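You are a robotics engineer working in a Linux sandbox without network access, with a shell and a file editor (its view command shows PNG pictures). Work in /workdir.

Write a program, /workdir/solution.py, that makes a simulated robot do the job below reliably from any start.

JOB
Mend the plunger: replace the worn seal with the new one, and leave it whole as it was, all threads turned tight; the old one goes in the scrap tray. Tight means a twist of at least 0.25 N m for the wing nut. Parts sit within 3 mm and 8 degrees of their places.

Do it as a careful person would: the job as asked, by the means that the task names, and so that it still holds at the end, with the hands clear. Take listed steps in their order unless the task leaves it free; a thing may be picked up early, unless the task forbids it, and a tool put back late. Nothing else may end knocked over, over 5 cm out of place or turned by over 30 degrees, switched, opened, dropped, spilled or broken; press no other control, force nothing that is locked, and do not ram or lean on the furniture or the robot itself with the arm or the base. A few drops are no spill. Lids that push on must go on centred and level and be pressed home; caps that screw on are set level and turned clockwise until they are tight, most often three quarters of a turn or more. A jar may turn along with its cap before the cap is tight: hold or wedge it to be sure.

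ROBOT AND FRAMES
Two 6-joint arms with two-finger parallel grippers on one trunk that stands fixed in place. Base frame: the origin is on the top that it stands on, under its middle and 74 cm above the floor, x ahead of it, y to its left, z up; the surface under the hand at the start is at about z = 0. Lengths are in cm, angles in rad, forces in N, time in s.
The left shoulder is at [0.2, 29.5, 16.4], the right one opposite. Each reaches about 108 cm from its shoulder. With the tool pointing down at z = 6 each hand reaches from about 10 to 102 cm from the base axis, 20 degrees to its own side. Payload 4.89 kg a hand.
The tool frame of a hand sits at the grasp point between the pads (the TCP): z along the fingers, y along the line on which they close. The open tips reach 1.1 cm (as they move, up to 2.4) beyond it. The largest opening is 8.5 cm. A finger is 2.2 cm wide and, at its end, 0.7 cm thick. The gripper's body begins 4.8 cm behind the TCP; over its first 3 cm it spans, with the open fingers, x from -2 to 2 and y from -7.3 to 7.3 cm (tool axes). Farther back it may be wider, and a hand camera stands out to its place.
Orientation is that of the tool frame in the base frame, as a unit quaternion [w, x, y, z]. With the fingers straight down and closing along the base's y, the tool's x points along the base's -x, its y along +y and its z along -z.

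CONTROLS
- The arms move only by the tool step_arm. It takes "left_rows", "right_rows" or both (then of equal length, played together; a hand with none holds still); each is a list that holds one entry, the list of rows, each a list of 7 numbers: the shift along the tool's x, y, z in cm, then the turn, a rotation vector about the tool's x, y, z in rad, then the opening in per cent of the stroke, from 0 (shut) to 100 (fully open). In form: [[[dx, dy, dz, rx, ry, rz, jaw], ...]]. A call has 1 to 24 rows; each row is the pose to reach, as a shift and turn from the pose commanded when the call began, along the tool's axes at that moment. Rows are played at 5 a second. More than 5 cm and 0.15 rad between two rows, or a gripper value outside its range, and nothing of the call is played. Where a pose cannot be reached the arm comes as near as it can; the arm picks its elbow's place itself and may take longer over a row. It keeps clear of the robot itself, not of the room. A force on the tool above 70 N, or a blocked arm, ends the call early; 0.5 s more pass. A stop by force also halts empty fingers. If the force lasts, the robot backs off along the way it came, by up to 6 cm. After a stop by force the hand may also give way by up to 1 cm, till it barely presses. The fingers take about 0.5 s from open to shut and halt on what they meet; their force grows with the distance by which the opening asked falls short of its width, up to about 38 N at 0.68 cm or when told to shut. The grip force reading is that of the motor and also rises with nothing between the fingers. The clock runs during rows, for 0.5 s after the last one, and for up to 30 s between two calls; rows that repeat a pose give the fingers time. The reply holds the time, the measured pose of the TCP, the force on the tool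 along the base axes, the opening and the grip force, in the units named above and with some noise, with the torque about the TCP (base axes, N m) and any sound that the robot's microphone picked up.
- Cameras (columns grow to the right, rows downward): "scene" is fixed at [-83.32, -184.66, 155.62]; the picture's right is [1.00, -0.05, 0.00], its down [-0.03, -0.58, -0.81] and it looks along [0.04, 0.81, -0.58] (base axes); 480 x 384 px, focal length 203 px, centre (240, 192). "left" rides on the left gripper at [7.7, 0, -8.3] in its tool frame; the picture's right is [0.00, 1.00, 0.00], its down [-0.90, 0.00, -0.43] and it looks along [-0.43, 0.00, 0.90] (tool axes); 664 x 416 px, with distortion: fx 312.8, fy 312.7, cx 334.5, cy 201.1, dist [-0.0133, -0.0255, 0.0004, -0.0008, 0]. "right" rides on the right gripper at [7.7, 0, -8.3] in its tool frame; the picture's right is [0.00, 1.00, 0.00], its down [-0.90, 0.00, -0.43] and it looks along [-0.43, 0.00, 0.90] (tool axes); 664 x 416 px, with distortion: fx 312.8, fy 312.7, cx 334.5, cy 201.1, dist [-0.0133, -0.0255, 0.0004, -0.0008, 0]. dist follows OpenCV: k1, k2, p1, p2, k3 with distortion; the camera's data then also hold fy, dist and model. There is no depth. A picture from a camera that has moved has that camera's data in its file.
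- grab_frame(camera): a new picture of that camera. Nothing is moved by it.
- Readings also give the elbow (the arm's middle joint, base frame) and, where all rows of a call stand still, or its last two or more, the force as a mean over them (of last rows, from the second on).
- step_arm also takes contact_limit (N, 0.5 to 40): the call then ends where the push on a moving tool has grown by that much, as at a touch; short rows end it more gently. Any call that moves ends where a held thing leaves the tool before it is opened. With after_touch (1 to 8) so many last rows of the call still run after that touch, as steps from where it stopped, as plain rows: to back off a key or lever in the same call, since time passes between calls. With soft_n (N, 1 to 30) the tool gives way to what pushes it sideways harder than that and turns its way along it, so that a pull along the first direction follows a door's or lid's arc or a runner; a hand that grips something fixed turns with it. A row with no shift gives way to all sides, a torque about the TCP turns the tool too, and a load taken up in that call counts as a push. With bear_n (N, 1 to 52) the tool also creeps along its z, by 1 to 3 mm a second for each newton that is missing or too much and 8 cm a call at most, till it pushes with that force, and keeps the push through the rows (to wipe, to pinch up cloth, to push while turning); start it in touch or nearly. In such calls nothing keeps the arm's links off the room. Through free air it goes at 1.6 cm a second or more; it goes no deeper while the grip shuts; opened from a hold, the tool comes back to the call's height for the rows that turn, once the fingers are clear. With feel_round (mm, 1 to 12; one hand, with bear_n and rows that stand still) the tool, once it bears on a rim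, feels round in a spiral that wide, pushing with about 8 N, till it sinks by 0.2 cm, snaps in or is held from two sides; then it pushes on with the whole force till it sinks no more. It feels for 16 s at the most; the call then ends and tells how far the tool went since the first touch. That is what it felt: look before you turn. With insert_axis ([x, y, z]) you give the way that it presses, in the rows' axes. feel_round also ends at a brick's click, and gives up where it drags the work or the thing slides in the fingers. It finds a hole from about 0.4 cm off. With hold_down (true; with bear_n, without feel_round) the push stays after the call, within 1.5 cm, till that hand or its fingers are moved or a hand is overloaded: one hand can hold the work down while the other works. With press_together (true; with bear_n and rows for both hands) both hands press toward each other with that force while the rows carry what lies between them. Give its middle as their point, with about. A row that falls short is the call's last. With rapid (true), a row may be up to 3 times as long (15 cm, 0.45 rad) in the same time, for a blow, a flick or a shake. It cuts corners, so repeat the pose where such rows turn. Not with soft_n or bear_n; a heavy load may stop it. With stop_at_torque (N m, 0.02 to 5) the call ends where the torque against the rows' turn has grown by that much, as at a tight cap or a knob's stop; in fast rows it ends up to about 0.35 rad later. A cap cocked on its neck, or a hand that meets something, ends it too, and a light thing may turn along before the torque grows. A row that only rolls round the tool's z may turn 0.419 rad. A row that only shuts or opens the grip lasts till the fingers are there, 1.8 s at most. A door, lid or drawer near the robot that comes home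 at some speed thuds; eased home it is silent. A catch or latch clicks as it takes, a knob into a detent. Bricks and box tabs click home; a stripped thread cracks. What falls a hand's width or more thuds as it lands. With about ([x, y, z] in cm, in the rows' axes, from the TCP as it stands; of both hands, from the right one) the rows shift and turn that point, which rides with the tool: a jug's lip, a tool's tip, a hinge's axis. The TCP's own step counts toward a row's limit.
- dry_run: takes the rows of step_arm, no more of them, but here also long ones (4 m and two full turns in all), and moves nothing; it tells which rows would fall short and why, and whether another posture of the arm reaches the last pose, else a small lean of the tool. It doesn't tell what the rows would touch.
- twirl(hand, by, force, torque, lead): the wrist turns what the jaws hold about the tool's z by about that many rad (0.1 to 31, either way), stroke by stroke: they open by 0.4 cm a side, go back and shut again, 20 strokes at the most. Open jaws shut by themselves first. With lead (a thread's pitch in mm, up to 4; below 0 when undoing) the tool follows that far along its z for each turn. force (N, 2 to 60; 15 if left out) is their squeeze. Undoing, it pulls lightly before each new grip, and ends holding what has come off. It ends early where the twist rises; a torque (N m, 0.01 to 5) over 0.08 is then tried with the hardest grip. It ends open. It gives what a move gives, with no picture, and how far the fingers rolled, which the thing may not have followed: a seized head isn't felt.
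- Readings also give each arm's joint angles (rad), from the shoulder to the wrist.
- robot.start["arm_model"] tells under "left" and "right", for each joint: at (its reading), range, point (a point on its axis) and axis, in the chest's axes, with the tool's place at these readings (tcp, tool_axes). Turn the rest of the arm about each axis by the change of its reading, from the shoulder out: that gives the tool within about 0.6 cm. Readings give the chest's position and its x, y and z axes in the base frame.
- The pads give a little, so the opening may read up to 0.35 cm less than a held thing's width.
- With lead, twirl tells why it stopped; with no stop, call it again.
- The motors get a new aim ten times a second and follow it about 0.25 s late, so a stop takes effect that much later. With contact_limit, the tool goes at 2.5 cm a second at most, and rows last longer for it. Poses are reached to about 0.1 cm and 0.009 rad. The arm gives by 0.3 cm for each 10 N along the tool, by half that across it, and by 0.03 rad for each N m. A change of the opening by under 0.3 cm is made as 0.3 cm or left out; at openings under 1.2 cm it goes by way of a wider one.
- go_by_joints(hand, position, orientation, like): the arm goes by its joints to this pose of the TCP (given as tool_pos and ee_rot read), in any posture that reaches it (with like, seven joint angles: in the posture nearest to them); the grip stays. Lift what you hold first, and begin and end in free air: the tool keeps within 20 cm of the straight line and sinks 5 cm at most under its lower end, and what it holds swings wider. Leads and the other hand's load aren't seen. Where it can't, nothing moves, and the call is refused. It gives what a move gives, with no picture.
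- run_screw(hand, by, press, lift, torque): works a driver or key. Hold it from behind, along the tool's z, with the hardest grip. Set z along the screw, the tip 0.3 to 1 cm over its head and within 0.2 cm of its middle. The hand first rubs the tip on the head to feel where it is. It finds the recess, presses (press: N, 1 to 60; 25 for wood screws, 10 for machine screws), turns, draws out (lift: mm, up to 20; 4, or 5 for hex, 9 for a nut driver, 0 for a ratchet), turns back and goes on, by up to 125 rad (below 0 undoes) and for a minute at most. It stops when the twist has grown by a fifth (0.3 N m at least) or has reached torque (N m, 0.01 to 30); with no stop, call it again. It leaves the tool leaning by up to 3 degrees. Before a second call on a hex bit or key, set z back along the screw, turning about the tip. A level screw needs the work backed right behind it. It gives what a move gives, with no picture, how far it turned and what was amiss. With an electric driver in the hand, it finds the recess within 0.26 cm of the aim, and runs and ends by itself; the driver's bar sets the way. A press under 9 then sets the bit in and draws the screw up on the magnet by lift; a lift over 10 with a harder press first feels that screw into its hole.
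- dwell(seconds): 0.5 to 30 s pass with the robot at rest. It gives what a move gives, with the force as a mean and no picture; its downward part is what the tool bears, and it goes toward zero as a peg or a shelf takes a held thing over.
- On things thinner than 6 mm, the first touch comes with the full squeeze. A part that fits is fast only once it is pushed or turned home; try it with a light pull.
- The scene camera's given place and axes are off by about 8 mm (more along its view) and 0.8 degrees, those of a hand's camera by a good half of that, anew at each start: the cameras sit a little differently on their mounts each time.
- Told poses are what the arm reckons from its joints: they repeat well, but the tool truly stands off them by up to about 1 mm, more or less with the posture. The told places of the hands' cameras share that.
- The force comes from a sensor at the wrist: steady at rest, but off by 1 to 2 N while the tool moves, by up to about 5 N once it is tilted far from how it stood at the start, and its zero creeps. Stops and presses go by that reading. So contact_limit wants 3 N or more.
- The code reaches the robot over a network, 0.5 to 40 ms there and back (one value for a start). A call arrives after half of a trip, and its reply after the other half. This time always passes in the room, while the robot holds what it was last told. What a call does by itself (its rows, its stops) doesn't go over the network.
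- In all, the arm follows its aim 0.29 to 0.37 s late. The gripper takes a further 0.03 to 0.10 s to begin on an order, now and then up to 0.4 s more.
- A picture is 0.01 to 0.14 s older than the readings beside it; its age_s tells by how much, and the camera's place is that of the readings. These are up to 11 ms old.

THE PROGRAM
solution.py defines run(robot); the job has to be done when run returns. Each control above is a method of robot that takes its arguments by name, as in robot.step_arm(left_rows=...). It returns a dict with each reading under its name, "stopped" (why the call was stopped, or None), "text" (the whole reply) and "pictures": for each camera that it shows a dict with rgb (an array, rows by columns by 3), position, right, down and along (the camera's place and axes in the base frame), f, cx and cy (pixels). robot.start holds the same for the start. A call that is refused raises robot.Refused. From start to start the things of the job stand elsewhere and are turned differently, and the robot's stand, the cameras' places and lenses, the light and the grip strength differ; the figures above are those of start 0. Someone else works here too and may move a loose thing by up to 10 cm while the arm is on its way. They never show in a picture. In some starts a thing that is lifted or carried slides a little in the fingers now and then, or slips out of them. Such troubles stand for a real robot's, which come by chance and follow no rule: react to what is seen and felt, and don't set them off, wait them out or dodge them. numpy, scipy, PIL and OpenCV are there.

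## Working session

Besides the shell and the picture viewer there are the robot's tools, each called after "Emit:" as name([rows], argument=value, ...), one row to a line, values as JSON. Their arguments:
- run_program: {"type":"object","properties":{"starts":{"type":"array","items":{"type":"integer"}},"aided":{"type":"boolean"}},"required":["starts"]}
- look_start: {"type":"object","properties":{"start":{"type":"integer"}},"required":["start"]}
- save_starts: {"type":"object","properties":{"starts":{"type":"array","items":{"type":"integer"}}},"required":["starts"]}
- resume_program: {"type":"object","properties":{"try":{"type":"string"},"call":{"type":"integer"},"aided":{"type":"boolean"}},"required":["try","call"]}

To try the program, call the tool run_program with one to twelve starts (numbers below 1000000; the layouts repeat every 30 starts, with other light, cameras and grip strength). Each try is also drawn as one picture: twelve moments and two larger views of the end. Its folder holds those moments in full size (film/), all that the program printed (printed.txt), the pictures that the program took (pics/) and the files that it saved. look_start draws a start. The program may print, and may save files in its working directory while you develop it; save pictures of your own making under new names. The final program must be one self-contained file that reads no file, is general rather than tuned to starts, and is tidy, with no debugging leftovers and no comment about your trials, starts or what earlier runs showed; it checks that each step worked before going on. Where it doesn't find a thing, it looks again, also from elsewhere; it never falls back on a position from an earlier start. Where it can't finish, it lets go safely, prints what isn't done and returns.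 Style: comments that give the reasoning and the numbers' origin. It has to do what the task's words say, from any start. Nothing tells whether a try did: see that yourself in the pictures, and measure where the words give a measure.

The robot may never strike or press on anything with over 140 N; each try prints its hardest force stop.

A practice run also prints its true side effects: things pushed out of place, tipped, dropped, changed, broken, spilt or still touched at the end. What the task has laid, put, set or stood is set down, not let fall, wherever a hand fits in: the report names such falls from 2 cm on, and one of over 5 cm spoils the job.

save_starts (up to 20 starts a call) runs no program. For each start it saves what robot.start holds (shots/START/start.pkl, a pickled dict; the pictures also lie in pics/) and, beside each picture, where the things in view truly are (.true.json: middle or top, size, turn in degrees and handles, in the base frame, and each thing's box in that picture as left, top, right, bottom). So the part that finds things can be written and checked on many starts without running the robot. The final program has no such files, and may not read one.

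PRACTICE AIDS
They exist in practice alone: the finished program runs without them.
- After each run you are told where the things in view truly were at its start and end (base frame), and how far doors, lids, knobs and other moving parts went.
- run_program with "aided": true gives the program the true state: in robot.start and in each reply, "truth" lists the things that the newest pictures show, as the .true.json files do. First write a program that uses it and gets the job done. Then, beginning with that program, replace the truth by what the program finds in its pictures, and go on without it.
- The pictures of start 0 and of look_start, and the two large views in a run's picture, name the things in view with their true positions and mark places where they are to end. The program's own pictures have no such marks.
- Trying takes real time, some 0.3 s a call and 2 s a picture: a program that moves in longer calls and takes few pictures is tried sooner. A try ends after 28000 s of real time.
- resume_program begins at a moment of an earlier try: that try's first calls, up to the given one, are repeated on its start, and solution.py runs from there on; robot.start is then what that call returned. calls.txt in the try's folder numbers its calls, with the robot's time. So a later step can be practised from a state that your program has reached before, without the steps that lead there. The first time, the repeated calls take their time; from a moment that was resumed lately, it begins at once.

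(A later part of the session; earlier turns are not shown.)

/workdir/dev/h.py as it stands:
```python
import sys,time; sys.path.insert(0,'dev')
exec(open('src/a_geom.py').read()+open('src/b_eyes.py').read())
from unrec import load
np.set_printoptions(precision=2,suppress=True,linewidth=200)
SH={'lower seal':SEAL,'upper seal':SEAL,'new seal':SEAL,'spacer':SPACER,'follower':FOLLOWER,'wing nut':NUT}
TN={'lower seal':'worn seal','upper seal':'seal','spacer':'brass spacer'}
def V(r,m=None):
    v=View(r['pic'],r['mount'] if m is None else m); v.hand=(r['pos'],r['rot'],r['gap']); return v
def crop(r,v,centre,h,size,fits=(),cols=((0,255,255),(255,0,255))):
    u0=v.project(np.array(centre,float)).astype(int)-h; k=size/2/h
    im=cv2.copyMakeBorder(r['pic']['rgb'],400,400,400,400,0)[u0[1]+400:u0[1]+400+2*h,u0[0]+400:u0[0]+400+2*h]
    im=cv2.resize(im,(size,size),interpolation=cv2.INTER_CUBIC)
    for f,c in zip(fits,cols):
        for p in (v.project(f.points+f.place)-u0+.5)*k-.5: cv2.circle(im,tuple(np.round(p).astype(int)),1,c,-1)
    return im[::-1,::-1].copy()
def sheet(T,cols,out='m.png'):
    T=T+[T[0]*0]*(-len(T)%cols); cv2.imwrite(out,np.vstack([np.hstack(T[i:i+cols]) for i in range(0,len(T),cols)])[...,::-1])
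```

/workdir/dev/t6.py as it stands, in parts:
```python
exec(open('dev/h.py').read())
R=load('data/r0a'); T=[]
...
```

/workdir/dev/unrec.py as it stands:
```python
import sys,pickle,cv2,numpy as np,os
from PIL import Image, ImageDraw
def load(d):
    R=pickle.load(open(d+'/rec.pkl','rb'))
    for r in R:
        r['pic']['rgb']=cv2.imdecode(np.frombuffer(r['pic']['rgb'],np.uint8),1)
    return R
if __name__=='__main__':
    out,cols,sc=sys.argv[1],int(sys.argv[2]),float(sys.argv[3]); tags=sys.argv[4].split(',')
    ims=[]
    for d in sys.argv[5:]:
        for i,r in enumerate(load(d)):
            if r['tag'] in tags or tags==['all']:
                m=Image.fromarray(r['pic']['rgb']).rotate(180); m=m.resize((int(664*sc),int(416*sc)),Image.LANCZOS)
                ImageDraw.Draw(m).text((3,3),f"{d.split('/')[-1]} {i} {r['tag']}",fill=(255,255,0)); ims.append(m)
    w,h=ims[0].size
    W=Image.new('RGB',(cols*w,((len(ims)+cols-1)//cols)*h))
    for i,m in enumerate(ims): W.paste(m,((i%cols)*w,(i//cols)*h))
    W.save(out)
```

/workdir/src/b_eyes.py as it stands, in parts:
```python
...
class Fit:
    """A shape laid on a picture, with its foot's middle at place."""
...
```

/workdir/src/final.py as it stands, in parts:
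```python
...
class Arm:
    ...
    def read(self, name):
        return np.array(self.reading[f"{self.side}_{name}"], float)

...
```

```bash
cd /workdir && sed -n '/^38[0-9] /,/^456 /p' runs/017_start9/calls_dev.txt | cut -c1-160 | head -90; echo; grep tighten runs/016_start0/calls_dev.txt | cut -c1-160
```

```text
380 727.1 ['do_up_nut'] [25.01, -12.08, 15.48] [-0.41, 0.14, 0.78] [-0.07, -0.07, -0.01] 7.51 0.0
381 728.7 ['do_up_nut'] [25.02, -12.07, 15.48] [-0.11, 0.43, 1.01] [-0.04, -0.1, 0.0] 2.21 25.1
382 733.1 ['do_up_nut'] [25.01, -11.97, 15.39] [-0.59, 3.72, 1.3] [0.09, -0.1, 0.06] 2.21 24.2
383 734.5 ['do_up_nut'] [25.0, -12.05, 15.38] [-0.54, 0.8, 0.88] [-0.03, -0.11, 0.0] 7.56 0.0
384 737.3 ['do_up_nut'] [24.98, -12.02, 15.34] [-0.24, -0.29, 0.96] [0.0, -0.06, 0.0] 7.56 0.0
385 738.7 ['do_up_nut'] [25.01, -12.01, 15.38] [1.02, 0.05, 1.03] [0.09, -0.07, -0.02] 2.21 24.1
386 739.8 ['do_up_nut'] [25.01, -12.02, 15.37] [0.5, -0.5, 1.7] [0.02, 0.01, -0.12] 2.23 24.1
387 741.1 ['do_up_nut'] [25.0, -12.02, 15.37] [-0.03, -0.55, 1.37] [0.04, 0.01, 0.0] 7.51 0.1
388 743.0 ['do_up_nut'] [24.98, -12.06, 20.5] [-0.69, -0.04, 0.98] [0.0, -0.07, -0.01] 7.51 0.0
391 748.3 ['tighten'] [24.98, -12.06, 20.51] [-0.08, -0.18, 0.82] [-0.03, 0.03, -0.02] 7.51 0.0
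392 749.5 ['tighten'] [24.92, -12.03, 18.4] [-0.19, 0.21, 1.33] [-0.03, -0.02, -0.01] 7.51 0.1
393 752.3 ['tighten'] [24.99, -12.07, 15.9] [0.1, -0.3, 1.5] [0.04, 0.02, 0.02] 7.51 0.1
394 753.5 ['tighten'] [24.99, -12.02, 15.92] [0.44, 1.42, 1.97] [0.07, 0.01, 0.01] 5.59 24.7
395 754.9 ['tighten'] [24.98, -12.02, 15.9] [-0.14, 3.55, 1.48] [-0.07, 0.0, 0.33] 5.59 24.7
396 756.3 ['tighten'] [24.97, -12.02, 15.89] [-0.41, 4.13, 1.35] [0.03, -0.05, 0.31] 5.59 24.4
397 757.7 ['tighten'] [24.98, -12.02, 15.87] [0.22, 3.51, 1.31] [0.01, 0.05, 0.32] 5.59 24.6
398 759.1 ['tighten'] [24.98, -12.01, 15.85] [-0.33, 3.36, 1.1] [0.18, -0.02, 0.34] 5.59 24.4
399 760.5 ['tighten'] [24.97, -12.01, 15.83] [-0.17, 3.36, 1.47] [0.35, -0.09, 0.28] 5.59 24.6
400 761.9 ['tighten'] [24.94, -12.0, 15.83] [-0.36, 3.86, 1.28] [-0.06, 0.0, 0.41] 5.59 24.3
401 763.3 ['tighten'] [24.93, -11.99, 15.82] [-0.4, 4.04, 1.09] [0.34, -0.22, 0.02] 5.59 24.3
402 764.7 ['tighten'] [24.97, -12.01, 15.82] [0.24, 3.7, 1.13] [0.1, -0.07, 0.06] 5.59 23.8
403 766.1 ['tighten'] [24.97, -12.01, 15.83] [-0.06, 4.67, 1.19] [0.29, -0.18, 0.11] 5.59 23.5
404 767.5 ['tighten'] [24.97, -12.0, 15.83] [0.12, 3.81, 0.91] [0.04, -0.08, 0.22] 5.57 23.0
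405 768.9 ['tighten'] [24.98, -12.01, 15.84] [0.42, 4.11, 0.93] [-0.08, -0.02, 0.17] 5.57 22.2
406 770.5 ['tighten'] [25.0, -12.01, 15.85] [0.51, 4.31, 1.15] [-0.26, 0.15, -0.07] 5.52 26.9
407 771.9 ['tighten'] [25.01, -12.02, 15.85] [0.46, 3.77, 1.0] [-0.17, 0.01, -0.14] 5.47 26.5
408 773.3 ['tighten'] [25.04, -12.06, 15.88] [2.38, 4.5, 0.91] [0.28, -0.21, -0.17] 5.45 25.2
409 774.7 ['tighten'] [25.04, -12.06, 15.88] [-0.69, 4.12, 1.14] [-0.19, -0.07, -0.04] 5.4 23.8
410 776.1 ['tighten'] [25.01, -12.04, 15.89] [0.09, 3.79, 1.21] [-0.03, -0.02, -0.16] 5.35 23.1
411 777.5 ['tighten'] [25.03, -12.06, 15.9] [2.4, 1.24, 1.4] [0.21, -0.11, -0.22] 5.28 26.3
412 778.9 ['tighten'] [25.01, -12.05, 15.9] [0.09, 4.8, 1.36] [-0.09, -0.03, -0.2] 5.23 25.2
413 780.3 ['tighten'] [24.96, -12.32, 15.87] [0.11, -7.16, 2.0] [-0.16, -0.01, -0.15] 4.44 5.8
414 781.7 ['tighten'] [24.97, -12.19, 15.87] [-1.49, -3.78, 2.0] [0.04, -0.02, -0.14] 4.27 1.5
415 782.5 ['tighten'] [24.98, -12.13, 15.86] [0.15, -0.97, 0.61] [0.17, 0.03, -0.01] 4.63 0.1
416 783.9 ['tighten'] [24.98, -12.14, 15.85] [0.31, -0.77, 1.51] [0.11, 0.06, -0.01] 4.63 0.0
417 785.3 ['tighten'] [24.98, -12.14, 15.85] [-0.09, -0.22, 1.22] [0.01, -0.02, -0.01] 4.63 0.0
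418 786.7 ['tighten'] [24.98, -12.14, 15.85] [-0.65, -0.22, 0.72] [0.03, -0.1, 0.0] 4.63 0.0
419 788.1 ['tighten'] [24.98, -12.14, 15.84] [-0.37, -0.28, 1.32] [0.01, -0.07, 0.0] 4.63 0.1
420 789.5 ['tighten'] [24.98, -12.14, 15.84] [-0.49, -0.46, 1.18] [0.04, -0.06, -0.02] 4.63 0.1
421 790.9 ['tighten'] [24.98, -12.14, 15.83] [-0.38, -0.3, 0.87] [0.04, -0.06, 0.0] 4.63 0.1
422 792.3 ['tighten'] [24.98, -12.14, 15.83] [-0.53, -0.14, 0.41] [0.0, -0.07, -0.02] 4.63 0.0
423 793.7 ['tighten'] [24.97, -12.14, 15.83] [-0.87, -0.12, 0.8] [0.02, -0.15, -0.01] 4.63 0.0
424 795.1 ['tighten'] [24.97, -12.14, 15.82] [-0.09, -0.13, 0.84] [0.03, 0.0, 0.0] 4.63 0.0
425 796.5 ['tighten'] [24.97, -12.14, 15.82] [-0.01, -0.15, 0.95] [-0.01, 0.0, -0.01] 4.63 0.0
426 798.0 ['tighten'] [24.97, -12.14, 15.82] [-0.03, -0.11, 1.48] [-0.03, 0.0, -0.01] 4.63 0.1
427 799.4 ['tighten'] [24.97, -12.14, 15.81] [-0.02, -0.35, 1.09] [0.04, -0.04, 0.0] 4.63 0.2
428 800.5 ['tighten'] [24.97, -12.14, 15.81] [-0.07, -0.36, 1.12] [0.05, -0.03, 0.0] 7.51 0.0
429 802.4 ['tighten'] [24.94, -12.16, 20.56] [-0.15, -0.18, 0.93] [0.0, 0.03, -0.02] 7.51 0.1
432 805.9 ['tighten'] [24.99, -12.07, 20.58] [-0.72, 0.39, 0.81] [-0.05, -0.13, -0.01] 7.51 0.1
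433 807.1 ['tighten'] [24.95, -12.06, 18.39] [-0.22, 0.08, 1.32] [-0.06, -0.08, 0.0] 7.51 0.2
434 809.7 ['tighten'] [24.95, -12.06, 15.94] [-0.3, -0.1, 1.6] [0.0, -0.04, 0.01] 7.51 0.0
435 810.9 ['tighten'] [24.97, -12.01, 15.97] [0.22, 1.73, 2.19] [0.03, -0.06, 0.02] 5.59 24.2
436 812.3 ['tighten'] [24.96, -12.02, 15.93] [-0.24, 4.07, 1.55] [0.01, -0.01, 0.3] 5.59 24.3
437 813.7 ['tighten'] [24.96, -12.02, 15.9] [-0.52, 4.32, 1.0] [0.06, -0.07, 0.34] 5.59 24.2
438 815.1 ['tighten'] [24.94, -12.01, 15.89] [0.11, 3.48, 1.67] [0.13, 0.09, 0.35] 5.59 24.2
439 816.5 ['tighten'] [24.95, -11.99, 15.85] [0.69, 3.11, 1.85] [0.06, 0.07, 0.43] 5.59 24.2
440 817.9 ['tighten'] [24.95, -11.99, 15.84] [0.05, 3.12, 1.85] [0.02, 0.04, 0.43] 5.59 23.9
441 819.3 ['tighten'] [24.95, -11.99, 15.83] [-0.17, 3.93, 1.57] [0.37, -0.25, 0.28] 5.59 23.9
442 820.7 ['tighten'] [24.94, -11.98, 15.83] [0.38, 4.45, 1.72] [0.23, -0.07, 0.06] 5.59 23.7
443 822.1 ['tighten'] [24.93, -11.97, 15.83] [0.11, 4.33, 1.58] [0.29, -0.17, 0.19] 5.59 23.5
444 823.5 ['tighten'] [24.93, -11.97, 15.84] [0.43, 4.48, 1.26] [0.15, -0.09, 0.23] 5.57 23.2
445 824.9 ['tighten'] [24.94, -11.97, 15.84] [0.07, 3.62, 0.71] [0.05, -0.05, 0.17] 5.57 22.3
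446 826.3 ['tighten'] [24.95, -11.98, 15.84] [0.56, 4.03, 0.87] [-0.22, 0.11, -0.16] 5.52 26.6
447 827.7 ['tighten'] [24.98, -11.99, 15.85] [0.55, 3.97, 1.08] [0.09, -0.04, 0.1] 5.47 26.2
448 829.1 ['tighten'] [25.02, -12.01, 15.86] [0.8, 3.33, 1.38] [-0.15, 0.07, -0.09] 5.47 25.2
449 830.5 ['tighten'] [25.02, -12.01, 15.86] [-0.21, 0.58, 1.92] [0.04, -0.05, -0.01] 5.4 24.6
450 831.9 ['tighten'] [25.05, -12.04, 15.86] [2.18, 0.68, 1.85] [0.11, -0.09, -0.25] 5.35 22.7
451 833.3 ['tighten'] [25.01, -12.01, 15.87] [0.21, 3.76, 1.87] [0.13, -0.13, -0.24] 5.33 27.0
452 834.7 ['tighten'] [25.05, -12.03, 15.87] [0.29, 2.54, 1.94] [0.1, -0.13, -0.26] 5.23 25.2
453 835.7 ['tighten'] [24.92, -12.08, 15.85] [0.32, 2.32, 2.01] [-0.04, -0.15, -0.01] 4.61 0.0
454 837.1 ['tighten'] [24.91, -12.09, 15.84] [0.16, 0.35, 1.05] [-0.06, 0.04, -0.02] 4.61 0.1
455 838.5 ['tighten'] [24.91, -12.09, 15.83] [-0.07, 0.73, 1.51] [-0.14, 0.01, -0.01] 4.61 0.1
456 839.9 ['tighten'] [24.91, -12.1, 15.83] [-0.91, 0.06, 1.75] [0.0, -0.16, 0.0] 4.61 0.0

365 746.8 ['tighten'] [30.0, -11.89, 20.51] [-0.01, 0.21, 0.17] [-0.12, 0.03, -0.01] 7.48 0.0
366 748.0 ['tighten'] [30.02, -11.84, 18.41] [-0.09, 0.23, 0.37] [-0.06, -0.04, 0.01] 7.48 0.1
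367 750.6 ['tighten'] [30.09, -11.96, 15.91] [-0.3, 0.4, 0.8] [-0.06, -0.04, 0.03] 7.48 0.0
368 751.9 ['tighten'] [30.1, -12.01, 15.91] [-0.44, -1.72, 1.45] [-0.22, 0.03, -0.07] 5.59 34.1
369 753.3 ['tighten'] [30.1, -12.01, 15.91] [-0.29, -3.99, 1.18] [-0.31, -0.05, 0.22] 5.59 34.5
370 754.7 ['tighten'] [30.1, -12.01, 15.9] [-0.31, -4.82, 1.21] [0.11, -0.03, 0.22] 5.59 34.5
371 756.1 ['tighten'] [30.1, -12.01, 15.9] [-0.35, -4.76, 1.14] [-0.01, -0.03, 0.29] 5.59 34.0
372 757.5 ['tighten'] [30.1, -12.02, 15.89] [0.0, -4.52, 1.26] [-0.26, 0.04, 0.43] 5.59 34.5
373 759.0 ['tighten'] [30.1, -12.02, 15.89] [-0.14, -5.04, 1.03] [0.08, -0.08, 0.41] 5.59 34.2
374 760.4 ['tighten'] [30.09, -12.02, 15.87] [-0.44, -5.08, 0.92] [-0.13, -0.07, 0.57] 5.59 34.3
375 762.0 ['tighten'] [30.08, -12.02, 15.87] [-0.4, -0.09, 0.35] [-0.04, -0.02, 0.01] 7.48 0.0
376 763.8 ['tighten'] [30.08, -11.91, 20.49] [-0.35, 0.03, 0.11] [-0.01, 0.0, -0.01] 7.48 0.0
```

```bash
cd /workdir && cat > dev/t7.py <<'EOF'
exec(open('dev/h.py').read())
T=[]
for d in ['data/017_start9','data/017_start4']:
    R=load(d)
    for i,r in enumerate(R):
        if r['held'] and r['tag']!='ref' and i<34:
            v=V(r); tcp,ax=r['pos'],r['rot']
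            f=Fit(v,SH[r['held']],tcp+ax@r['hold'][0],ax@r['hold'][1])
            im=crop(r,v,f.place+(0,0,1),110,330)
            cv2.putText(im,f"{d[-2:]} {i} {r['held']}",(3,15),0,.5,(255,255,0),1); T.append(im)
sheet(T,5)
print(len(T))
EOF
python dev/t7.py
```

```text
14
```

View /workdir/m.png

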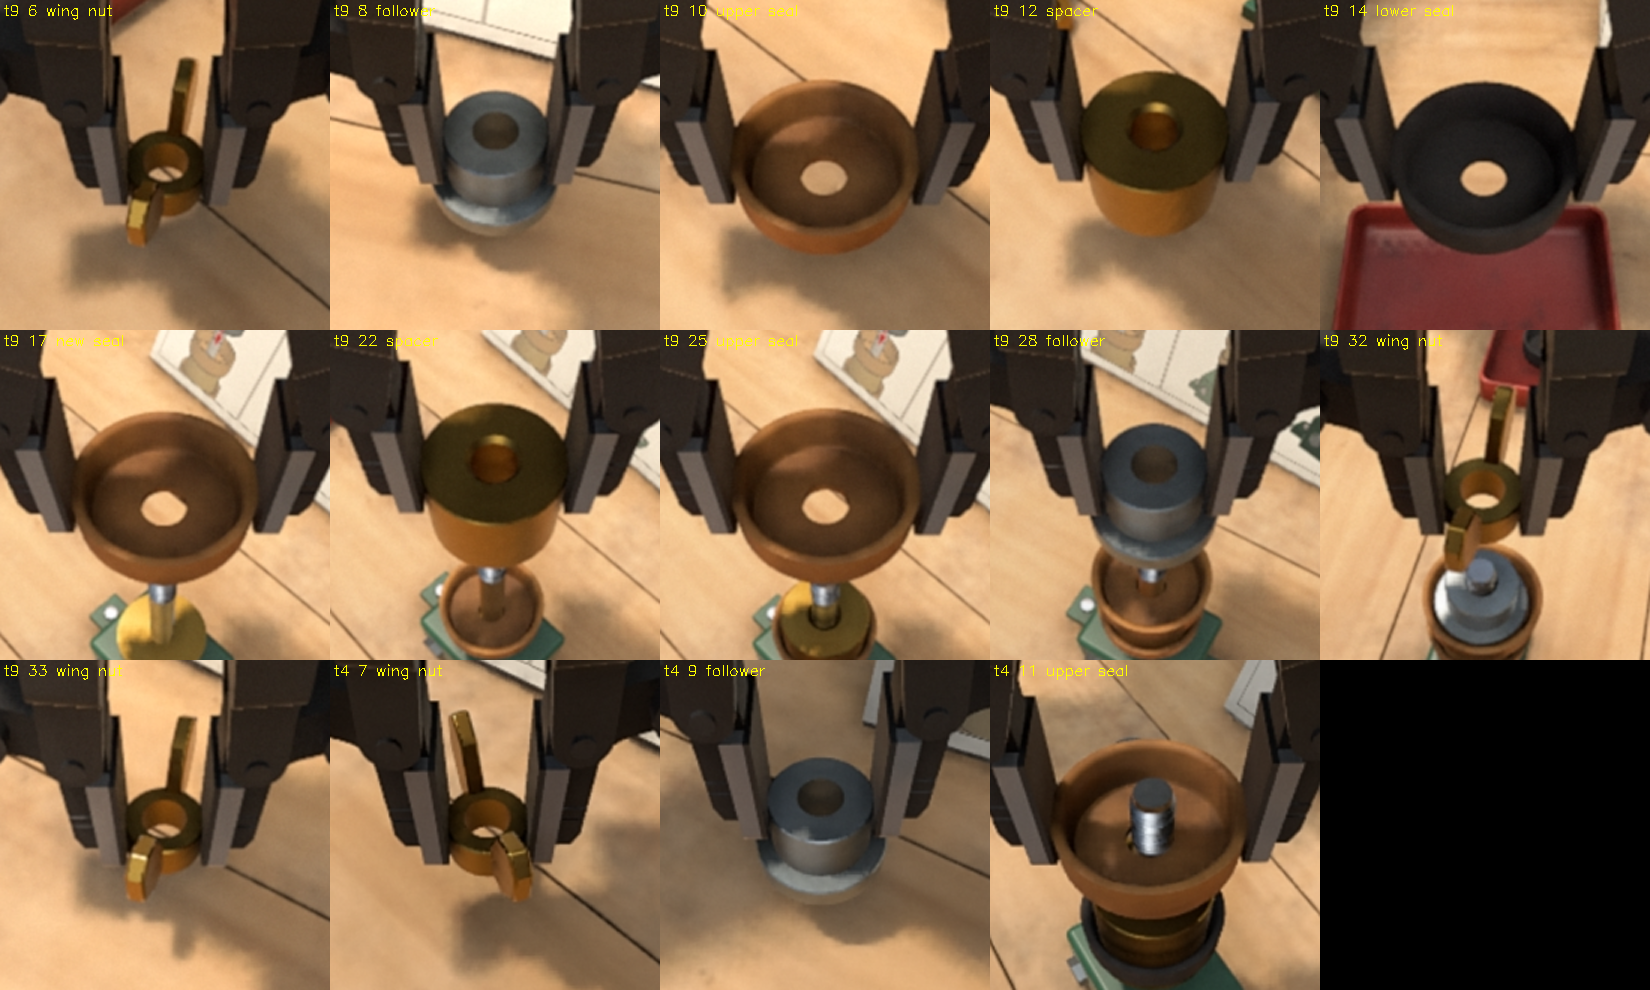

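```bash
cd /workdir && ls runs/016_start0 runs/017_start9; tail -5 runs/016_start0/log.txt | cut -c1-900; tail -2 runs/017_start9/log.txt | cut -c1-1500; for d in runs/00[4-9]* runs/01[0-2]*; do echo $d; ls $d | tr '\n' ' '; echo; done; cat shots/0/pics/*left*.true.json | head -c 1500
```

```text
runs/016_start0:
calls.txt
calls_dev.txt
film
film.png
log.txt
pics
printed.txt
rec.pkl
solution.py

runs/017_start9:
calls.txt
calls_dev.txt
film
film.png
log.txt
pics
printed.txt
rec.pkl
solution.py
[310 610]   hold wing nut pic 27  slid [-0.1  -0.    0.14] tilt 2.5 | err [-0.19  0.02  0.2 ] true tilt 0
[313 617]   stop: stopped in row 11 (right hand): the force on the tool changed by as much as was asked; the [30.02, -11.9, 16.47] [-0.4, 1.1, 0.8] gap 2.24
[360 739]   stop: stopped in row 5 (right hand): the torque grew by the amount asked; the commanded pose is  [30.0, -11.92, 15.49] [0.2, -0.1, 0.8] gap 2.24
[362 742] tighten 
[377 766] END

[553 974] {'new seal': {'name': 'new seal', 'centre': [25.0, -12.0, 7.4], 'size': [5.2, 5.2, 1.6], 'yaw': -47.0, 'tilt': 0, 'foot_top_z': [6.6, 8.2]}, 'brass spacer': {'name': 'brass spacer', 'centre': [24.9, -12.0, 8.4], 'size': [4.1, 4.1, 2.8], 'yaw': -120.0, 'tilt': 0, 'foot_top_z': [7.0, 9.8]}, 'seal': {'name': 'seal', 'centre': [25.1, -11.9, 10.6], 'size': [5.2, 5.2, 1.6], 'yaw': -76.0, 'tilt': 0, 'foot_top_z': [9.8, 11.4]}, 'follower': {'name': 'follower', 'centre': [25.0, -12.0, 11.5], 'size': [4.1, 4.1, 2.6], 'yaw': -106.0, 'tilt': 0, 'foot_top_z': [10.2, 12.8]}, 'wing nut': {'name': 'wing nut', 'centre': [25.0, -12.0, 14.2], 'size': [5.6, 2.3, 2.8], 'yaw': 79.0, 'tilt': 0, 'foot_top_z': [12.8, 15.6]}, 'worn seal': {'name': 'worn seal', 'centre': [23.8, 16.7, 1.2], 'size': [5.2, 5.2, 1.6], 'yaw': -134.0, 'tilt': 0, 'foot_top_z':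 [0.4, 2.0]}, 'leaflet': {'name': 'leaflet', 'centre': [51.8, -12.9, 13.3], 'size': [42.0, 19.3, 26.5], 'yaw': -95.0, 'tilt': 0, 'foot_top_z': [0.0, 26.5]}, 'scrap tray': {'name': 'scrap tray', 'centre': [24.1, 16.8, 1.2], 'size': [14.0, 11.0, 2.4], 'yaw': -88.0, 'tilt': 0, 'foot_top_z': [0.0, 2.4]}}
runs/004_start3
calls.txt film.png printed.txt solution.py 
runs/005_start3
calls.txt film.png printed.txt solution.py 
runs/006_start3
calls.txt film.png printed.txt solution.py 
runs/007_start3
calls.txt film film.png pics printed.txt solution.py 
runs/008_start3
calls.txt film film.png pics printed.txt solution.py 
runs/009_start3
calls.txt film film.png pics printed.txt solution.py 
runs/010_start3
calls.txt film film.png pics printed.txt solution.py 
runs/011_start3
calls.txt film film.png pics printed.txt solution.py 
runs/012_start3
calls.txt film film.png pics printed.txt solution.py 
{"time_s": 0.0, "things": [{"name": "brass spacer", "centre": [30.0, -12.0, 8.4], "size": [4.1, 4.1, 2.8], "yaw": -90.0, "tilt": 0, "foot_top_z": [7.0, 9.8]}, {"name": "worn seal", "centre": [30.0, -12.0, 7.4], "size": [5.2, 5.2, 1.6], "yaw": -90.0, "tilt": 0, "foot_top_z": [6.6, 8.2]}, {"name": "scrap tray", "top": [21.5, 6.0, 0.4], "size": [12.6, 9.6], "yaw": -77.0}, {"name": "leaflet", "centre": [53.4, -24.2, 13.3], "size": [42.0, 19.3, 26.5], "yaw": -78.0, "tilt": 0, "foot_top_z": [0.0, 26.5], "box": [-64, -28, 292, 263]}]}
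```

```bash
cd /workdir && cat > dev/t8.py <<'EOF'
exec(open('dev/h.py').read())
for d in ['data/r0a','data/017_start9']:
    R=load(d)
    for i,r in enumerate(R):
        t=[t for t in r['truth'] if t['name']=='wing nut']
        if t and (i<3 or r['tag'] in('tighten','do_up_nut','')): print(d,i,r['tag'],t[0])
EOF
python dev/t8.py; for d in runs/00[6-9]* runs/01[0-2]*; do echo == $d; head -c 2500 $d/printed.txt; done
```

```text
data/r0a 0 survey {'name': 'wing nut', 'centre': [30.0, -12.0, 14.2], 'size': [5.6, 2.3, 2.8], 'yaw': -90.0, 'tilt': 0, 'foot_top_z': [12.8, 15.6]}
data/r0a 1 survey {'name': 'wing nut', 'centre': [30.0, -12.0, 14.2], 'size': [5.6, 2.3, 2.8], 'yaw': -90.0, 'tilt': 0, 'foot_top_z': [12.8, 15.6]}
data/r0a 2 calibrate {'name': 'wing nut', 'centre': [30.0, -12.0, 14.2], 'size': [5.6, 2.3, 2.8], 'yaw': -90.0, 'tilt': 0, 'foot_top_z': [12.8, 15.6]}
data/r0a 27 do_up_nut {'name': 'wing nut', 'centre': [30.1, -12.0, 19.4], 'size': [5.6, 2.3, 2.8], 'yaw': -57.0, 'tilt': 0, 'foot_top_z': [18.0, 20.8]}
data/r0a 28 tighten {'name': 'wing nut', 'centre': [30.0, -12.0, 14.2], 'size': [5.6, 2.3, 2.8], 'yaw': 78.0, 'tilt': 0, 'foot_top_z': [12.8, 15.6]}
data/017_start9 0 survey {'name': 'wing nut', 'centre': [25.0, -12.0, 14.2], 'size': [5.6, 2.3, 2.8], 'yaw': -90.0, 'tilt': 0, 'foot_top_z': [12.8, 15.6]}
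data/017_start9 1 survey {'name': 'wing nut', 'centre': [25.0, -12.0, 14.2], 'size': [5.6, 2.3, 2.8], 'yaw': -90.0, 'tilt': 0, 'foot_top_z': [12.8, 15.6]}
data/017_start9 2 calibrate {'name': 'wing nut', 'centre': [25.0, -12.0, 14.2], 'size': [5.6, 2.3, 2.8], 'yaw': -90.0, 'tilt': 0, 'foot_top_z': [12.8, 15.6]}
data/017_start9 32 do_up_nut {'name': 'wing nut', 'centre': [25.0, -11.9, 19.2], 'size': [5.6, 2.3, 2.8], 'yaw': -90.0, 'tilt': 0, 'foot_top_z': [17.8, 20.6]}
data/017_start9 36 do_up_nut {'name': 'wing nut', 'centre': [25.0, -11.9, 19.2], 'size': [5.6, 2.3, 2.8], 'yaw': -89.0, 'tilt': 0, 'foot_top_z': [17.8, 20.6]}
data/017_start9 40 do_up_nut {'name': 'wing nut', 'centre': [25.0, -12.0, 19.2], 'size': [5.6, 2.3, 2.8], 'yaw': -89.0, 'tilt': 0, 'foot_top_z': [17.8, 20.6]}
data/017_start9 41 tighten {'name': 'wing nut', 'centre': [25.0, -12.0, 14.2], 'size': [5.6, 2.3, 2.8], 'yaw': 78.0, 'tilt': 0, 'foot_top_z': [12.8, 15.6]}
data/017_start9 42 tighten {'name': 'wing nut', 'centre': [25.0, -12.0, 14.2], 'size': [5.6, 2.3, 2.8], 'yaw': 76.0, 'tilt': 0, 'foot_top_z': [12.8, 15.6]}
data/017_start9 43 tighten {'name': 'wing nut', 'centre': [25.0, -12.0, 14.2], 'size': [5.6, 2.3, 2.8], 'yaw': 79.0, 'tilt': 0, 'foot_top_z': [12.8, 15.6]}
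data/017_start9 44 tighten {'name': 'wing nut', 'centre': [25.0, -12.0, 14.2], 'size': [5.6, 2.3, 2.8], 'yaw': 79.0, 'tilt': 0, 'foot_top_z': [12.8, 15.6]}
data/017_start9 45  {'name': 'wing nut', 'centre': [25.0, -12.0, 14.2], 'size': [5.6, 2.3, 2.8], 'yaw': 79.0, 'tilt': 0, 'foot_top_z': [12.8, 15.6]}
== runs/006_start3
tw t 73.5 pos [30.0, -12.01, 15.62] q [0.002, 0.708, -0.706, 0.004] F [0.0, 0.3, -0.4] T [-0.02, 0.02, -0.01] gap 3.48 ff 0.1 stop None
  TEXT: ['fingers rolled: -6.283', 'strokes: 4'] ['stopped', 'text', 'fingers rolled', 'strokes', 'truth', 'pictures']
     {'name': 'wing nut', 'centre': [30.0, -12.0, 14.3], 'size': [5.6, 2.3, 2.8], 'yaw': 127.0, 'tilt': 0, 'foot_top_z': [12.9, 15.7]}
tw t 106.3 pos [29.97, -11.98, 15.8] q [-0.001, 0.708, -0.706, 0.008] F [-0.2, -0.1, 0.1] T [0.01, 0.0, 0.0] gap 3.48 ff 0.1 stop None
  TEXT: ['fingers rolled: -6.283', 'strokes: 4'] ['stopped', 'text', 'fingers rolled', 'strokes', 'truth', 'pictures']
     {'name': 'wing nut', 'centre': [30.0, -12.0, 14.3], 'size': [5.6, 2.3, 2.8], 'yaw': 126.0, 'tilt': 0, 'foot_top_z': [12.9, 15.7]}
tw t 139.8 pos [29.97, -11.99, 16.0] q [0.004, -0.706, 0.708, -0.015] F [-0.2, 0.0, -0.6] T [0.01, -0.01, 0.0] gap 3.48 ff 0.1 stop None
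  TEXT: ['fingers rolled: -6.283', 'strokes: 4'] ['stopped', 'text', 'fingers rolled', 'strokes', 'truth', 'pictures']
     {'name': 'wing nut', 'centre': [30.0, -12.0, 14.3], 'size': [5.6, 2.3, 2.8], 'yaw': 125.0, 'tilt': 0, 'foot_top_z': [12.9, 15.7]}
tw t 173.4 pos [29.96, -11.97, 16.58] q [0.014, 0.003, 1.0, -0.012] F [0.0, 0.6, -0.9] T [0.01, -0.05, -0.05] gap 0.47 ff 39.5 stop the grip shut on nothing
  TEXT: ['fingers rolled: -4.712', 'strokes: 3', 'stopped: the grip shut on nothing'] ['stopped', 'text', 'fingers rolled', 'strokes', 'truth', 'pictures']
     {'name': 'wing nut', 'centre': [30.0, -12.0, 14.2], 'size': [5.6, 2.3, 2.8], 'yaw': 0.0, 'tilt': 0, 'foot_top_z': [12.8, 15.6]}
== runs/007_start3
   ex t 7.7 pos [29.92, -12.04, 19.94] dr [ 0.    -0.003  0.003] F [0.43, 0.41, -0.23] T [0.01, 0.08, 0.02] gap 7.53 0.0 
   ex t 9.1 pos [30.06, -12.02, 19.97] dr [ 0.001 -0.001 -0.006] F [0.03, -0.01, 0.06] T [0.02, 0.02, 0.01] gap 7.53 0.1 
   ex t 10.5 pos [30.06, -12.02, 19.96] dr [0.001 0.007 0.003] F [0.17, 0.47, -0.31] T [-0.06, 0.05, 0.02] gap 7.53 0.0 
   ex t 13.9 pos [29.95, -11.98, 15.48] dr [ 0.    -0.003  0.003] F [0.06, 0.17, 0.08] T [-0.01, 0.0, 0.03] gap 7.53 0.1 
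   ex t 15.4 pos [30.03, -12.0, 15.39] dr [ 0.    -0.003 -0.006] F [-0.62, 0.28, 0.31] T [-0.02, -0.07, 0.01] gap 7.53 0.1 
   ex t 16.8 pos [29.95, -11.98, 15.38] dr [-0.001 -0.001  0.003] F [-0.25, 0.52, -0.19] T [-0.08, 0.0, 0.02] gap 7.53 0.0 
g0 t 20.0 pos [30.0, -11.99, 15.47] dr [ 0.    -0.     0.006] F [-0.61, 0.06, 0.33] T [0.04, 0.11, 0.04] gap 2.27 40.9 
 turned t 23.2 pos [30.01, -12.03, 15.58] dr [-0.006  0.     0.   ] F [-0.23, 0.37, -0.49] T [-0.04, -0.31, 0.03] gap 2.27 40.7 
     wing nut [30.0, -12.0, 14.3] 90.0 0 [12.9, 15.7]
 pull t 24.4 pos [30.02, -12.03, 15.58] dr [-0.004  0.001  0.   ] F [0.32, 0.94, -6.66] T [-0.04, -0.25, 0.03] gap 2.27 41.0 
     wing nut [30.0, -12.0, 14.3] 90.0 0 [12.9, 15.7]
g1 t 30.3 pos [30.01, -12.02, 15.58] dr [-0.004  0.001  0.   ] F [-0.83, 0.12, -0.23] T [-0.03, -0.1, 0.02] gap 2.27 41.3 
 turned t 33.5 pos [30.01, -12.01, 15.66] dr [-0.003  0.     0.003] F [-0.51, 0.39, -0.16] T [-0.01, -0.07, -0.01] gap 2.27 40.8 
     wing nut [30.0, -12.0, 14.4] -90.0 0 [13.0, 15.8]
 pull t 34.8 pos [30.01, -12.01, 15.66] dr [-0.003  0.     0.003] F [0.54, 0.88, -6.22] T [-0.06, -0.05, 0.03] gap 2.27 40.9 
g2 t 40.6 pos [30.02, -12.01, 15.65] dr [ 0.     0.003 -0.001] F [-0.16, -0.09, -0.05] T [-0.04, 0.03, -0.03] gap 2.27 41.8 
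 turned t 43.9 pos [30.01, -12.06, 15.75] dr [-0.006  0.     0.001] F [-0.25, -0.02, -0.47] T [-0.03, -0.08, -0.04] gap 2.27 41.4 
     wing nut [30.0, -12.0, 14.5] 90.0 0 [13.1, 15.9]
 pull t 45.1 pos [30.01, -12.06, 15.75] dr [-0.003  0.     0.001] F [0.5, 0.63, -6.51] T [-0.01, -0.09, -0.03] gap 2.27 41.3 
g3 t 50.9 pos [30.02, -12.06, 15.73] dr [-0.004  0.007 -0.003] F [0.02, -0.25, -0.32] T [0.02, -0.05, -0.01] gap 2.27 41.8 
 turned t 54.1 pos [29.99, -12.01, 15.82] dr [-0.003  0.     0.   ] F [-0.29, 0.77, 0.21] T [-0.06, 0.0, -0.01] gap 2.27 41.0 
     wing nut [30.0, -12.0, 14.5] -90.0 0 [13.1, 15.9]
 pull t 55.4 pos [29.99, -12.01, 15.82] dr [-0.004  0.001 -0.003] F [1.39, 1.43, -8.08] T [-0.09, 0.05, -0== runs/008_start3
 over t 151.2 pos [33.05, -24.96, 3.44] dr [ 0.    -0.004  0.002] F [0.32, -0.21, -1.15] T [0.09, 0.0, 0.02] gap 2.27 41.0 
 touch t 153.7 pos [33.08, -24.94, 2.78] dr [0. 0. 0.] F [0.0, -0.1, 0.2] T [0.01, -0.02, 0.02] gap 2.27 41.1 stopped in row 10 (right hand): the force on the tool changed by as much as was asked; the commanded pose now lies on the row's line, as far along as the tool got
 open t 154.9 pos [33.08, -24.93, 2.77] dr [0. 0. 0.] F [-0.2, -0.13, 0.11] T [0.02, -0.01, 0.01] gap 4.0 0.1 
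     new seal [24.2, -31.6, 0.8] -23.0 0 [0.0, 1.6]
     brass spacer [30.0, -12.0, 8.4] -90.0 0 [7.0, 9.8]
     seal [30.0, -12.0, 10.6] -90.0 0 [9.8, 11.4]
     follower [30.0, -12.0, 11.5] -90.0 0 [10.2, 12.8]
     wing nut [33.0, -24.9, 1.4] 178.0 0 [0.0, 2.8]
     worn seal [30.0, -12.0, 7.4] -90.0 0 [6.6, 8.2]
follower
     follower [30.0, -12.0, 11.5] -90.0 0 [10.2, 12.8]
 at t 163.8 pos [30.04, -11.98, 13.89] dr [0.002 0.004 0.002] F [0.19, 0.07, -0.08] T [0.01, 0.04, 0.01] gap 4.6 0.1 
 g0.3 t 165.0 pos [30.04, -11.98, 13.89] dr [0.002 0.004 0.002] F [0.16, 0.02, -0.11] T [0.0, 0.05, 0.01] gap 3.27 0.0 
 g0.0 t 166.0 pos [30.04, -11.98, 13.89] dr [0.002 0.004 0.002] F [0.18, -0.14, -0.14] T [0.04, 0.07, 0.02] gap 3.0 0.5 
 g-0.35 t 167.2 pos [30.04, -11.98, 13.89] dr [0.002 0.004 0.002] F [0.2, -0.14, 0.01] T [0.04, 0.03, 0.02] gap 3.0 19.3 
 g-0.7 t 168.3 pos [30.04, -11.98, 13.9] dr [0.002 0.004 0.002] F [0.23, -0.1, 0.03] T [0.0, 0.05, 0.02] gap 3.0 40.1 
     follower [30.0, -12.0, 11.5] -90.0 0 [10.2, 12.8]
 up0.2 t 169.5 pos [30.05, -11.99, 14.05] dr [0.002 0.004 0.002] F [0.35, 0.12, -1.79] T [0.01, 0.05, 0.02] gap 3.0 41.1 
     follower [30.0, -12.0, 11.7] -90.0 0 [10.4, 13.0]
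 up0.5 t 170.9 pos [30.04, -11.96, 14.36] dr [0.002 0.004 0.002] F [-0.31, -0.33, -1.89] T [0.06, -0.05, 0.0] gap 3.0 40.4 
     follower [30.0, -12.0, 12.0] -90.0 0 [10.7, 13.3]
 up1.0 t 172.3 pos [30.03, -11.98, 14.9] dr [0.002 0.004 0.002] F [0.16, 0.09, -2.18] T [0.0, 0.06, -0.01] gap 3.0 39.4 
     follower [30.0, -12.0, 12.5] -90.0 0 [11.2, 13.8]
 up2.0 t 174.2 pos [30.02, -11.99, 15.94] dr [0.002 0.004 0.002] F [0.03, 0.14, -2.27] T [0.03, 0.03, 0.01] gap 3.0 40.5 
     follower [30.0, -12.0, 13.5] -90.0 0 [12.2, 14.8]
 out t 176.4 pos [30.0, -12.0, 20.95] dr [0.002 0.004 0.002] F [0.27, -0.21, -2.03] T [0.05, 0.05, 0.0] gap 3.0 40.5 
     follower [30.0, -12.0, 18.6] -90.0 0 [17.3, 19.9]
 over t 179.6 pos [18.99, -12.0, 4.34] dr [-0.    -0.002  0.002] F [0.34,== runs/009_start3
ov t 277.5 pos [24.16, -31.27, 12.21] dr [ 0.004 -0.002 -0.004] F [0.4, 0.7, -0.2] T [-0.09, 0.08, 0.02] gap 8.47 0.1 
-1.5 {'stopped': None, 'text': "right hand would fall short: row 1, 2 (row 1: the arm would meet the robot's body; short by 0.0 cm and 0.07 rad; no clear posture reaches the last pose from here; it does with the tool turned by [-0.017, 0.262, 0.0] rad about the base axes)", 'right hand would fall short': "row 1, 2 (row 1: the arm would meet the robot's body; short by 0.0 cm and 0.07 rad; no clear posture reaches the last pose from here; it does with the tool turned by [-0.017, 0.262, 0.0] rad about the base axes)"}
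-1 {'stopped': None, 'text': "right hand would fall short: row 2 (row 2: the arm would meet the robot's body; short by 3.9 cm and 0.0 rad; no clear posture reaches the last pose from here; it does with the tool turned by [-0.14, 0.227, 0.0] rad about the base axes)", 'right hand would fall short': "row 2 (row 2: the arm would meet the robot's body; short by 3.9 cm and 0.0 rad; no clear posture reaches the last pose from here; it does with the tool turned by [-0.14, 0.227, 0.0] rad about the base axes)"}
-0.5 {'stopped': None, 'text': "right hand would fall short: row 2 (row 2: the arm would meet the robot's body; short by 9.1 cm and 0.0 rad; no clear posture reaches the last pose from here; it does with the tool turned by [-0.227, 0.122, 0.0] rad about the base axes)", 'right hand would fall short': "row 2 (row 2: the arm would meet the robot's body; short by 9.1 cm and 0.0 rad; no clear posture reaches the last pose from here; it does with the tool turned by [-0.227, 0.122, 0.0] rad about the base axes)"}
0 {'stopped': None, 'text': "right hand would fall short: row 2 (row 2: the arm would meet the robot's body; short by 9.7 cm and 0.0 rad; no clear posture reaches the last pose from here; it does with the tool turned by [-0.192, 0.192, 0.0] rad about the base axes)", 'right hand would fall short': "row 2 (row 2: the arm would meet the robot's body; short by 9.7 cm and 0.0 rad; no clear posture reaches the last pose from here; it does with the tool turned by [-0.192, 0.192, 0.0] rad about the base axes)"}
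0.5 {'stopped': None, 'text': "right hand would fall short: row 2 (row 2: the arm would meet the robot's body; short by 3.9 cm and 0.0 rad; no clear posture reaches the last pose from here; it does with the tool turned by [-0.244, 0.07, 0.0] rad about the base axes)", 'right hand would fall short': "row 2 (row 2: the arm would== runs/010_start3
new seal
   found [24.2, -31.6, 0.8] -23.0
   found [24.2, -31.6, 0.8] -23.0
 at t 286.4 pos [24.14, -31.6, 19.24] dr [ 0.002 -0.002  0.   ] F [0.6, 0.4, -0.3] T [-0.05, 0.08, 0.01] gap 6.85 0.0 
 g t 288.0 pos [24.14, -31.6, 19.23] dr [ 0.002 -0.002  0.   ] F [0.38, 0.62, -0.25] T [-0.12, 0.03, 0.01] gap 0.0 33.9 
     new seal [24.2, -31.6, 0.8] -23.0 0 [0.0, 1.6]
 felt t 305.3 pos [30.19, -11.99, 19.75] dr [0. 0. 0.] F [0.29, 0.23, 0.01] T [-0.06, 0.01, 0.0] gap 0.0 34.4 
     new seal [24.2, -31.6, 0.8] -23.0 0 [0.0, 1.6]
{'stopped': None}
 home t 308.7 pos [30.21, -11.95, 16.21] dr [0. 0. 0.] F [0.8, -0.3, 0.6] T [0.02, 0.08, 0.02] gap 0.0 33.7 stopped in row 14 (left hand): the force
     new seal [24.2, -31.6, 0.8] -23.0 0 [0.0, 1.6]
     new seal [24.2, -31.6, 0.8] -23.0 0 [0.0, 1.6]
brass spacer
   found [19.0, -21.0, 1.4] -90.0
   found [19.0, -21.0, 1.4] -90.0
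 at t 322.7 pos [18.91, -20.85, 3.79] dr [ 0.     0.004 -0.008] F [-0.12, 0.61, -0.17] T [-0.08, -0.04, 0.01] gap 5.67 0.2 
 g t 324.5 pos [18.9, -20.85, 3.79] dr [-0.002  0.004 -0.008] F [-0.51, 0.87, 0.5] T [-0.11, -0.01, 0.01] gap 4.08 41.8 
     brass spacer [30.3, -11.8, 15.5] -90.0 0 [14.1, 16.9]
 felt t 339.2 pos [30.01, -12.02, 11.42] dr [0. 0. 0.] F [-0.63, 0.43, -1.55] T [-0.02, 0.02, 0.01] gap 4.08 42.1  the right tool went since the first touch: [-0.23, -0.2, -6.22]
     brass spacer [30.0, -12.0, 9.0] -90.0 4 [7.5, 10.6]
{'stopped': None, 'the right tool went since the first touch': [-0.23, -0.2, -6.22]}
 home t 340.8 pos [29.96, -12.01, 10.47] dr [-0.002  0.006  0.002] F [-1.1, 0.4, 0.0] T [-0.02, -0.07, 0.02] gap 4.08 41.4 
     brass spacer [30.0, -12.0, 8.1] -89.0 2 [6.6, 9.6]
     brass spacer [30.0, -12.0, 8.0] -89.0 0 [6.6, 9.4]
seal
   found [19.0, -3.0, 0.8] -90.0
   found [19.0, -3.0, 0.8] -90.0
 at t 349.7 pos [18.96, -2.98, 2.61] dr [0.    0.002 0.002] F [0.32, 0.83, -0.61] T [-0.09, 0.05, 0.0] gap 6.85 0.0 
 g t 351.0 pos [18.95, -2.98, 2.62] dr [0.    0.002 0.002] F [0.22, 0.66, -0.4] T [-0.06, 0.05, 0.0] gap 5.2 41.9 
     seal [30.0, -12.3, 15.0] -90.0 0 [14.2, 15.8]
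 felt t 364.4 pos [29.91, -12.09, 12.0] dr [0. 0. 0.] F [-0.27, 1.03, 1.58] T [-0.05, 0.03, 0.0] gap 5.2 42.0 stopped in row 3 (right hand): it sank a the right tool went since the first touch: [-0.05, 0.12, -4.3]
     seal [30.0, -12.1, 10.2] -90.0 0 [9.4, 11.0]
{'stopped': 'stopped in row 3 (right hand): it sank and bears again, or is held from two sides; the commanded pose is now the measured on== runs/011_start3
 tighten t 506.8 pos [30.0, -12.03, 15.41] dr [-0.     0.     0.012] F [0.38, 0.44, 0.4] T [-0.07, 0.1, 0.25] gap 2.27 41.6 
     wing nut [30.0, -12.0, 14.2] 84.0 0 [12.8, 15.6]
 tighten t 508.0 pos [30.0, -12.03, 15.41] dr [-0.     0.     0.009] F [-0.08, 0.35, 0.18] T [-0.02, 0.0, 0.29] gap 2.27 41.6 
     wing nut [30.0, -12.0, 14.2] 81.0 0 [12.8, 15.6]
 tighten t 509.2 pos [30.0, -12.03, 15.41] dr [-0.     0.     0.014] F [-0.26, 0.28, 0.54] T [-0.1, -0.03, 0.28] gap 2.27 41.7 
     wing nut [30.0, -12.0, 14.2] 79.0 0 [12.8, 15.6]
 tighten t 510.4 pos [30.0, -12.03, 15.41] dr [-0.     0.     0.012] F [0.08, -0.01, -0.12] T [-0.03, -0.03, 0.35] gap 2.27 42.4 
     wing nut [30.0, -12.0, 14.2] 77.0 0 [12.8, 15.6]
 tighten t 511.6 pos [30.0, -12.03, 15.41] dr [-0.001  0.002  0.016] F [0.38, 0.29, 0.35] T [-0.03, 0.08, 0.33] gap 2.27 41.8 
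     wing nut [30.0, -12.0, 14.2] 75.0 0 [12.8, 15.6]
 tighten t 512.9 pos [30.01, -12.03, 15.41] dr [0.    0.003 0.011] F [0.39, 0.21, 0.03] T [-0.05, 0.01, 0.31] gap 2.27 41.9 
     wing nut [30.0, -12.0, 14.2] 72.0 0 [12.8, 15.6]
 tighten t 514.1 pos [30.01, -12.03, 15.41] dr [0.    0.006 0.018] F [0.44, 0.41, -0.29] T [-0.05, 0.03, 0.32] gap 2.27 42.2 
     wing nut [30.0, -12.0, 14.2] 70.0 0 [12.8, 15.6]
 tighten t 515.3 pos [30.01, -12.02, 15.4] dr [0.001 0.006 0.011] F [-0.01, 0.94, 0.47] T [-0.12, -0.07, 0.31] gap 2.27 41.4 
     wing nut [30.0, -12.0, 14.2] 70.0 0 [12.8, 15.6]
 tighten t 516.5 pos [30.01, -12.01, 15.4] dr [0.    0.003 0.012] F [0.35, 0.42, 0.28] T [-0.01, -0.01, 0.27] gap 2.27 42.2 
     wing nut [30.0, -12.0, 14.2] 70.0 0 [12.8, 15.6]
 tighten t 517.7 pos [30.02, -12.01, 15.4] dr [0.    0.003 0.012] F [0.4, 0.61, 0.03] T [-0.02, 0.02, 0.22] gap 2.27 42.2 
     wing nut [30.0, -12.0, 14.2] 70.0 0 [12.8, 15.6]
 tighten t 519.0 pos [30.02, -12.01, 15.4] dr [0.002 0.004 0.011] F [0.12, 0.8, 0.21] T [-0.11, 0.01, 0.2] gap 2.27 42.0 
     wing nut [30.0, -12.0, 14.2] 70.0 0 [12.8, 15.6]
 tighten t 520.2 pos [30.02, -12.0, 15.4] dr [0.004 0.005 0.012] F [0.39, 0.3, 0.45] T [-0.02, 0.02, 0.16] gap 2.27 41.6 
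     wing nut [30.0, -12.0, 14.2] 70.0 0 [12.8, 15.6]
 tighten t 521.4 pos [30.03, -12.0, 15.4] dr [0.004 0.005 0.01 ] F [0.16, 0.83, -0.11] T [-0.11, 0.02, 0.1] gap 2.27 42.2 
     wing nut [30.0, -12.0, 14.2] 70.0 0 [12.8, 15.6]
 tighten t 522.6 pos [30.02, -12.0, 15.4] dr [ 0.002 -0.003  0.006] F [-0.08, 0.88, -0.17] T [-0.12, 0.06, 0.07] gap 2.25 41.6 
     wing nut [30.0, -12.0, 14.2] 70.0 0 == runs/012_start3
over t 510.2 pos [29.96, -12.02, 15.9] dr [ 0.    -0.     0.006] F [-0.02, 0.72, -0.53] T [-0.09, 0.04, 0.0] gap 7.53 0.1 
g t 512.0 pos [29.96, -12.02, 15.93] dr [ 0.    -0.     0.006] F [0.02, 0.77, 0.03] T [-0.03, -0.02, 0.01] gap 5.6 41.4 
     wing nut [30.0, -12.0, 14.2] 85.0 0 [12.8, 15.6]
 tighten t 513.2 pos [29.96, -12.01, 15.93] dr [ 0.    -0.     0.008] F [0.57, 0.65, 0.02] T [-0.1, 0.03, 0.23] gap 5.6 41.4 
     wing nut [30.0, -12.0, 14.2] 83.0 0 [12.8, 15.6]
 tighten t 514.5 pos [29.96, -12.01, 15.93] dr [-0.    -0.002  0.01 ] F [0.68, 0.14, -0.35] T [0.01, 0.07, 0.27] gap 5.6 41.3 
     wing nut [30.0, -12.0, 14.2] 82.0 0 [12.8, 15.6]
 tighten t 515.7 pos [29.96, -12.01, 15.93] dr [-0.    -0.002  0.014] F [0.16, 0.26, 0.11] T [-0.03, 0.0, 0.25] gap 5.6 41.6 
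     wing nut [30.0, -12.0, 14.2] 80.0 0 [12.8, 15.6]
 tighten t 516.9 pos [29.96, -12.01, 15.93] dr [-0.    -0.002  0.014] F [0.01, 0.0, -0.27] T [0.02, -0.06, 0.31] gap 5.6 41.3 
     wing nut [30.0, -12.0, 14.2] 79.0 0 [12.8, 15.6]
 tighten t 518.1 pos [29.96, -12.01, 15.93] dr [-0.    -0.002  0.016] F [0.41, 0.58, -0.31] T [-0.1, 0.01, 0.3] gap 5.6 41.8 
     wing nut [30.0, -12.0, 14.2] 77.0 0 [12.8, 15.6]
 tighten t 519.3 pos [29.97, -12.01, 15.92] dr [-0.    -0.002  0.011] F [-0.29, 0.07, -0.33] T [0.0, -0.1, 0.32] gap 5.6 41.5 
     wing nut [30.0, -12.0, 14.2] 75.0 0 [12.8, 15.6]
 tighten t 520.5 pos [29.97, -12.01, 15.92] dr [-0.    -0.002  0.013] F [0.14, 0.17, 0.24] T [-0.03, -0.03, 0.34] gap 5.6 41.4 
     wing nut [30.0, -12.0, 14.2] 73.0 0 [12.8, 15.6]
 tighten t 521.8 pos [29.97, -12.01, 15.92] dr [-0.    -0.002  0.013] F [0.01, 0.24, -0.63] T [-0.02, -0.07, 0.35] gap 5.6 41.3 
     wing nut [30.0, -12.0, 14.2] 72.0 0 [12.8, 15.6]
 tighten t 523.0 pos [29.97, -12.0, 15.92] dr [ 0.002 -0.002  0.016] F [0.05, 0.04, -0.53] T [0.01, -0.01, 0.43] gap 5.6 41.5 
     wing nut [30.0, -12.0, 14.2] 70.0 0 [12.8, 15.6]
 tighten t 524.2 pos [29.96, -12.0, 15.89] dr [ 0.002 -0.002  0.016] F [0.4, 0.21, -0.13] T [0.0, 0.05, 0.59] gap 5.6 41.2 
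     wing nut [30.0, -12.0, 14.2] 70.0 0 [12.8, 15.6]
 tighten t 526.3 pos [29.95, -11.99, 15.88] dr [ 0.002 -0.     0.021] F [-1.12, 0.69, -0.53] T [-0.03, -0.02, 0.63] gap 5.6 40.3 
     wing nut [30.0, -12.0, 14.2] 70.0 0 [12.8, 15.6]
 tighten t 527.5 pos [30.0, -12.02, 15.88] dr [ 0.    -0.     0.027] F [-0.05, 0.03, -3.05] T [-0.06, 0.03, 0.73] gap 5.6 41.0 
     wing nut [30.0, -12.0, 14.2] 70.0 0 [12.8, 15.6]
 tighten t 528.7 pos [29.98, 
```

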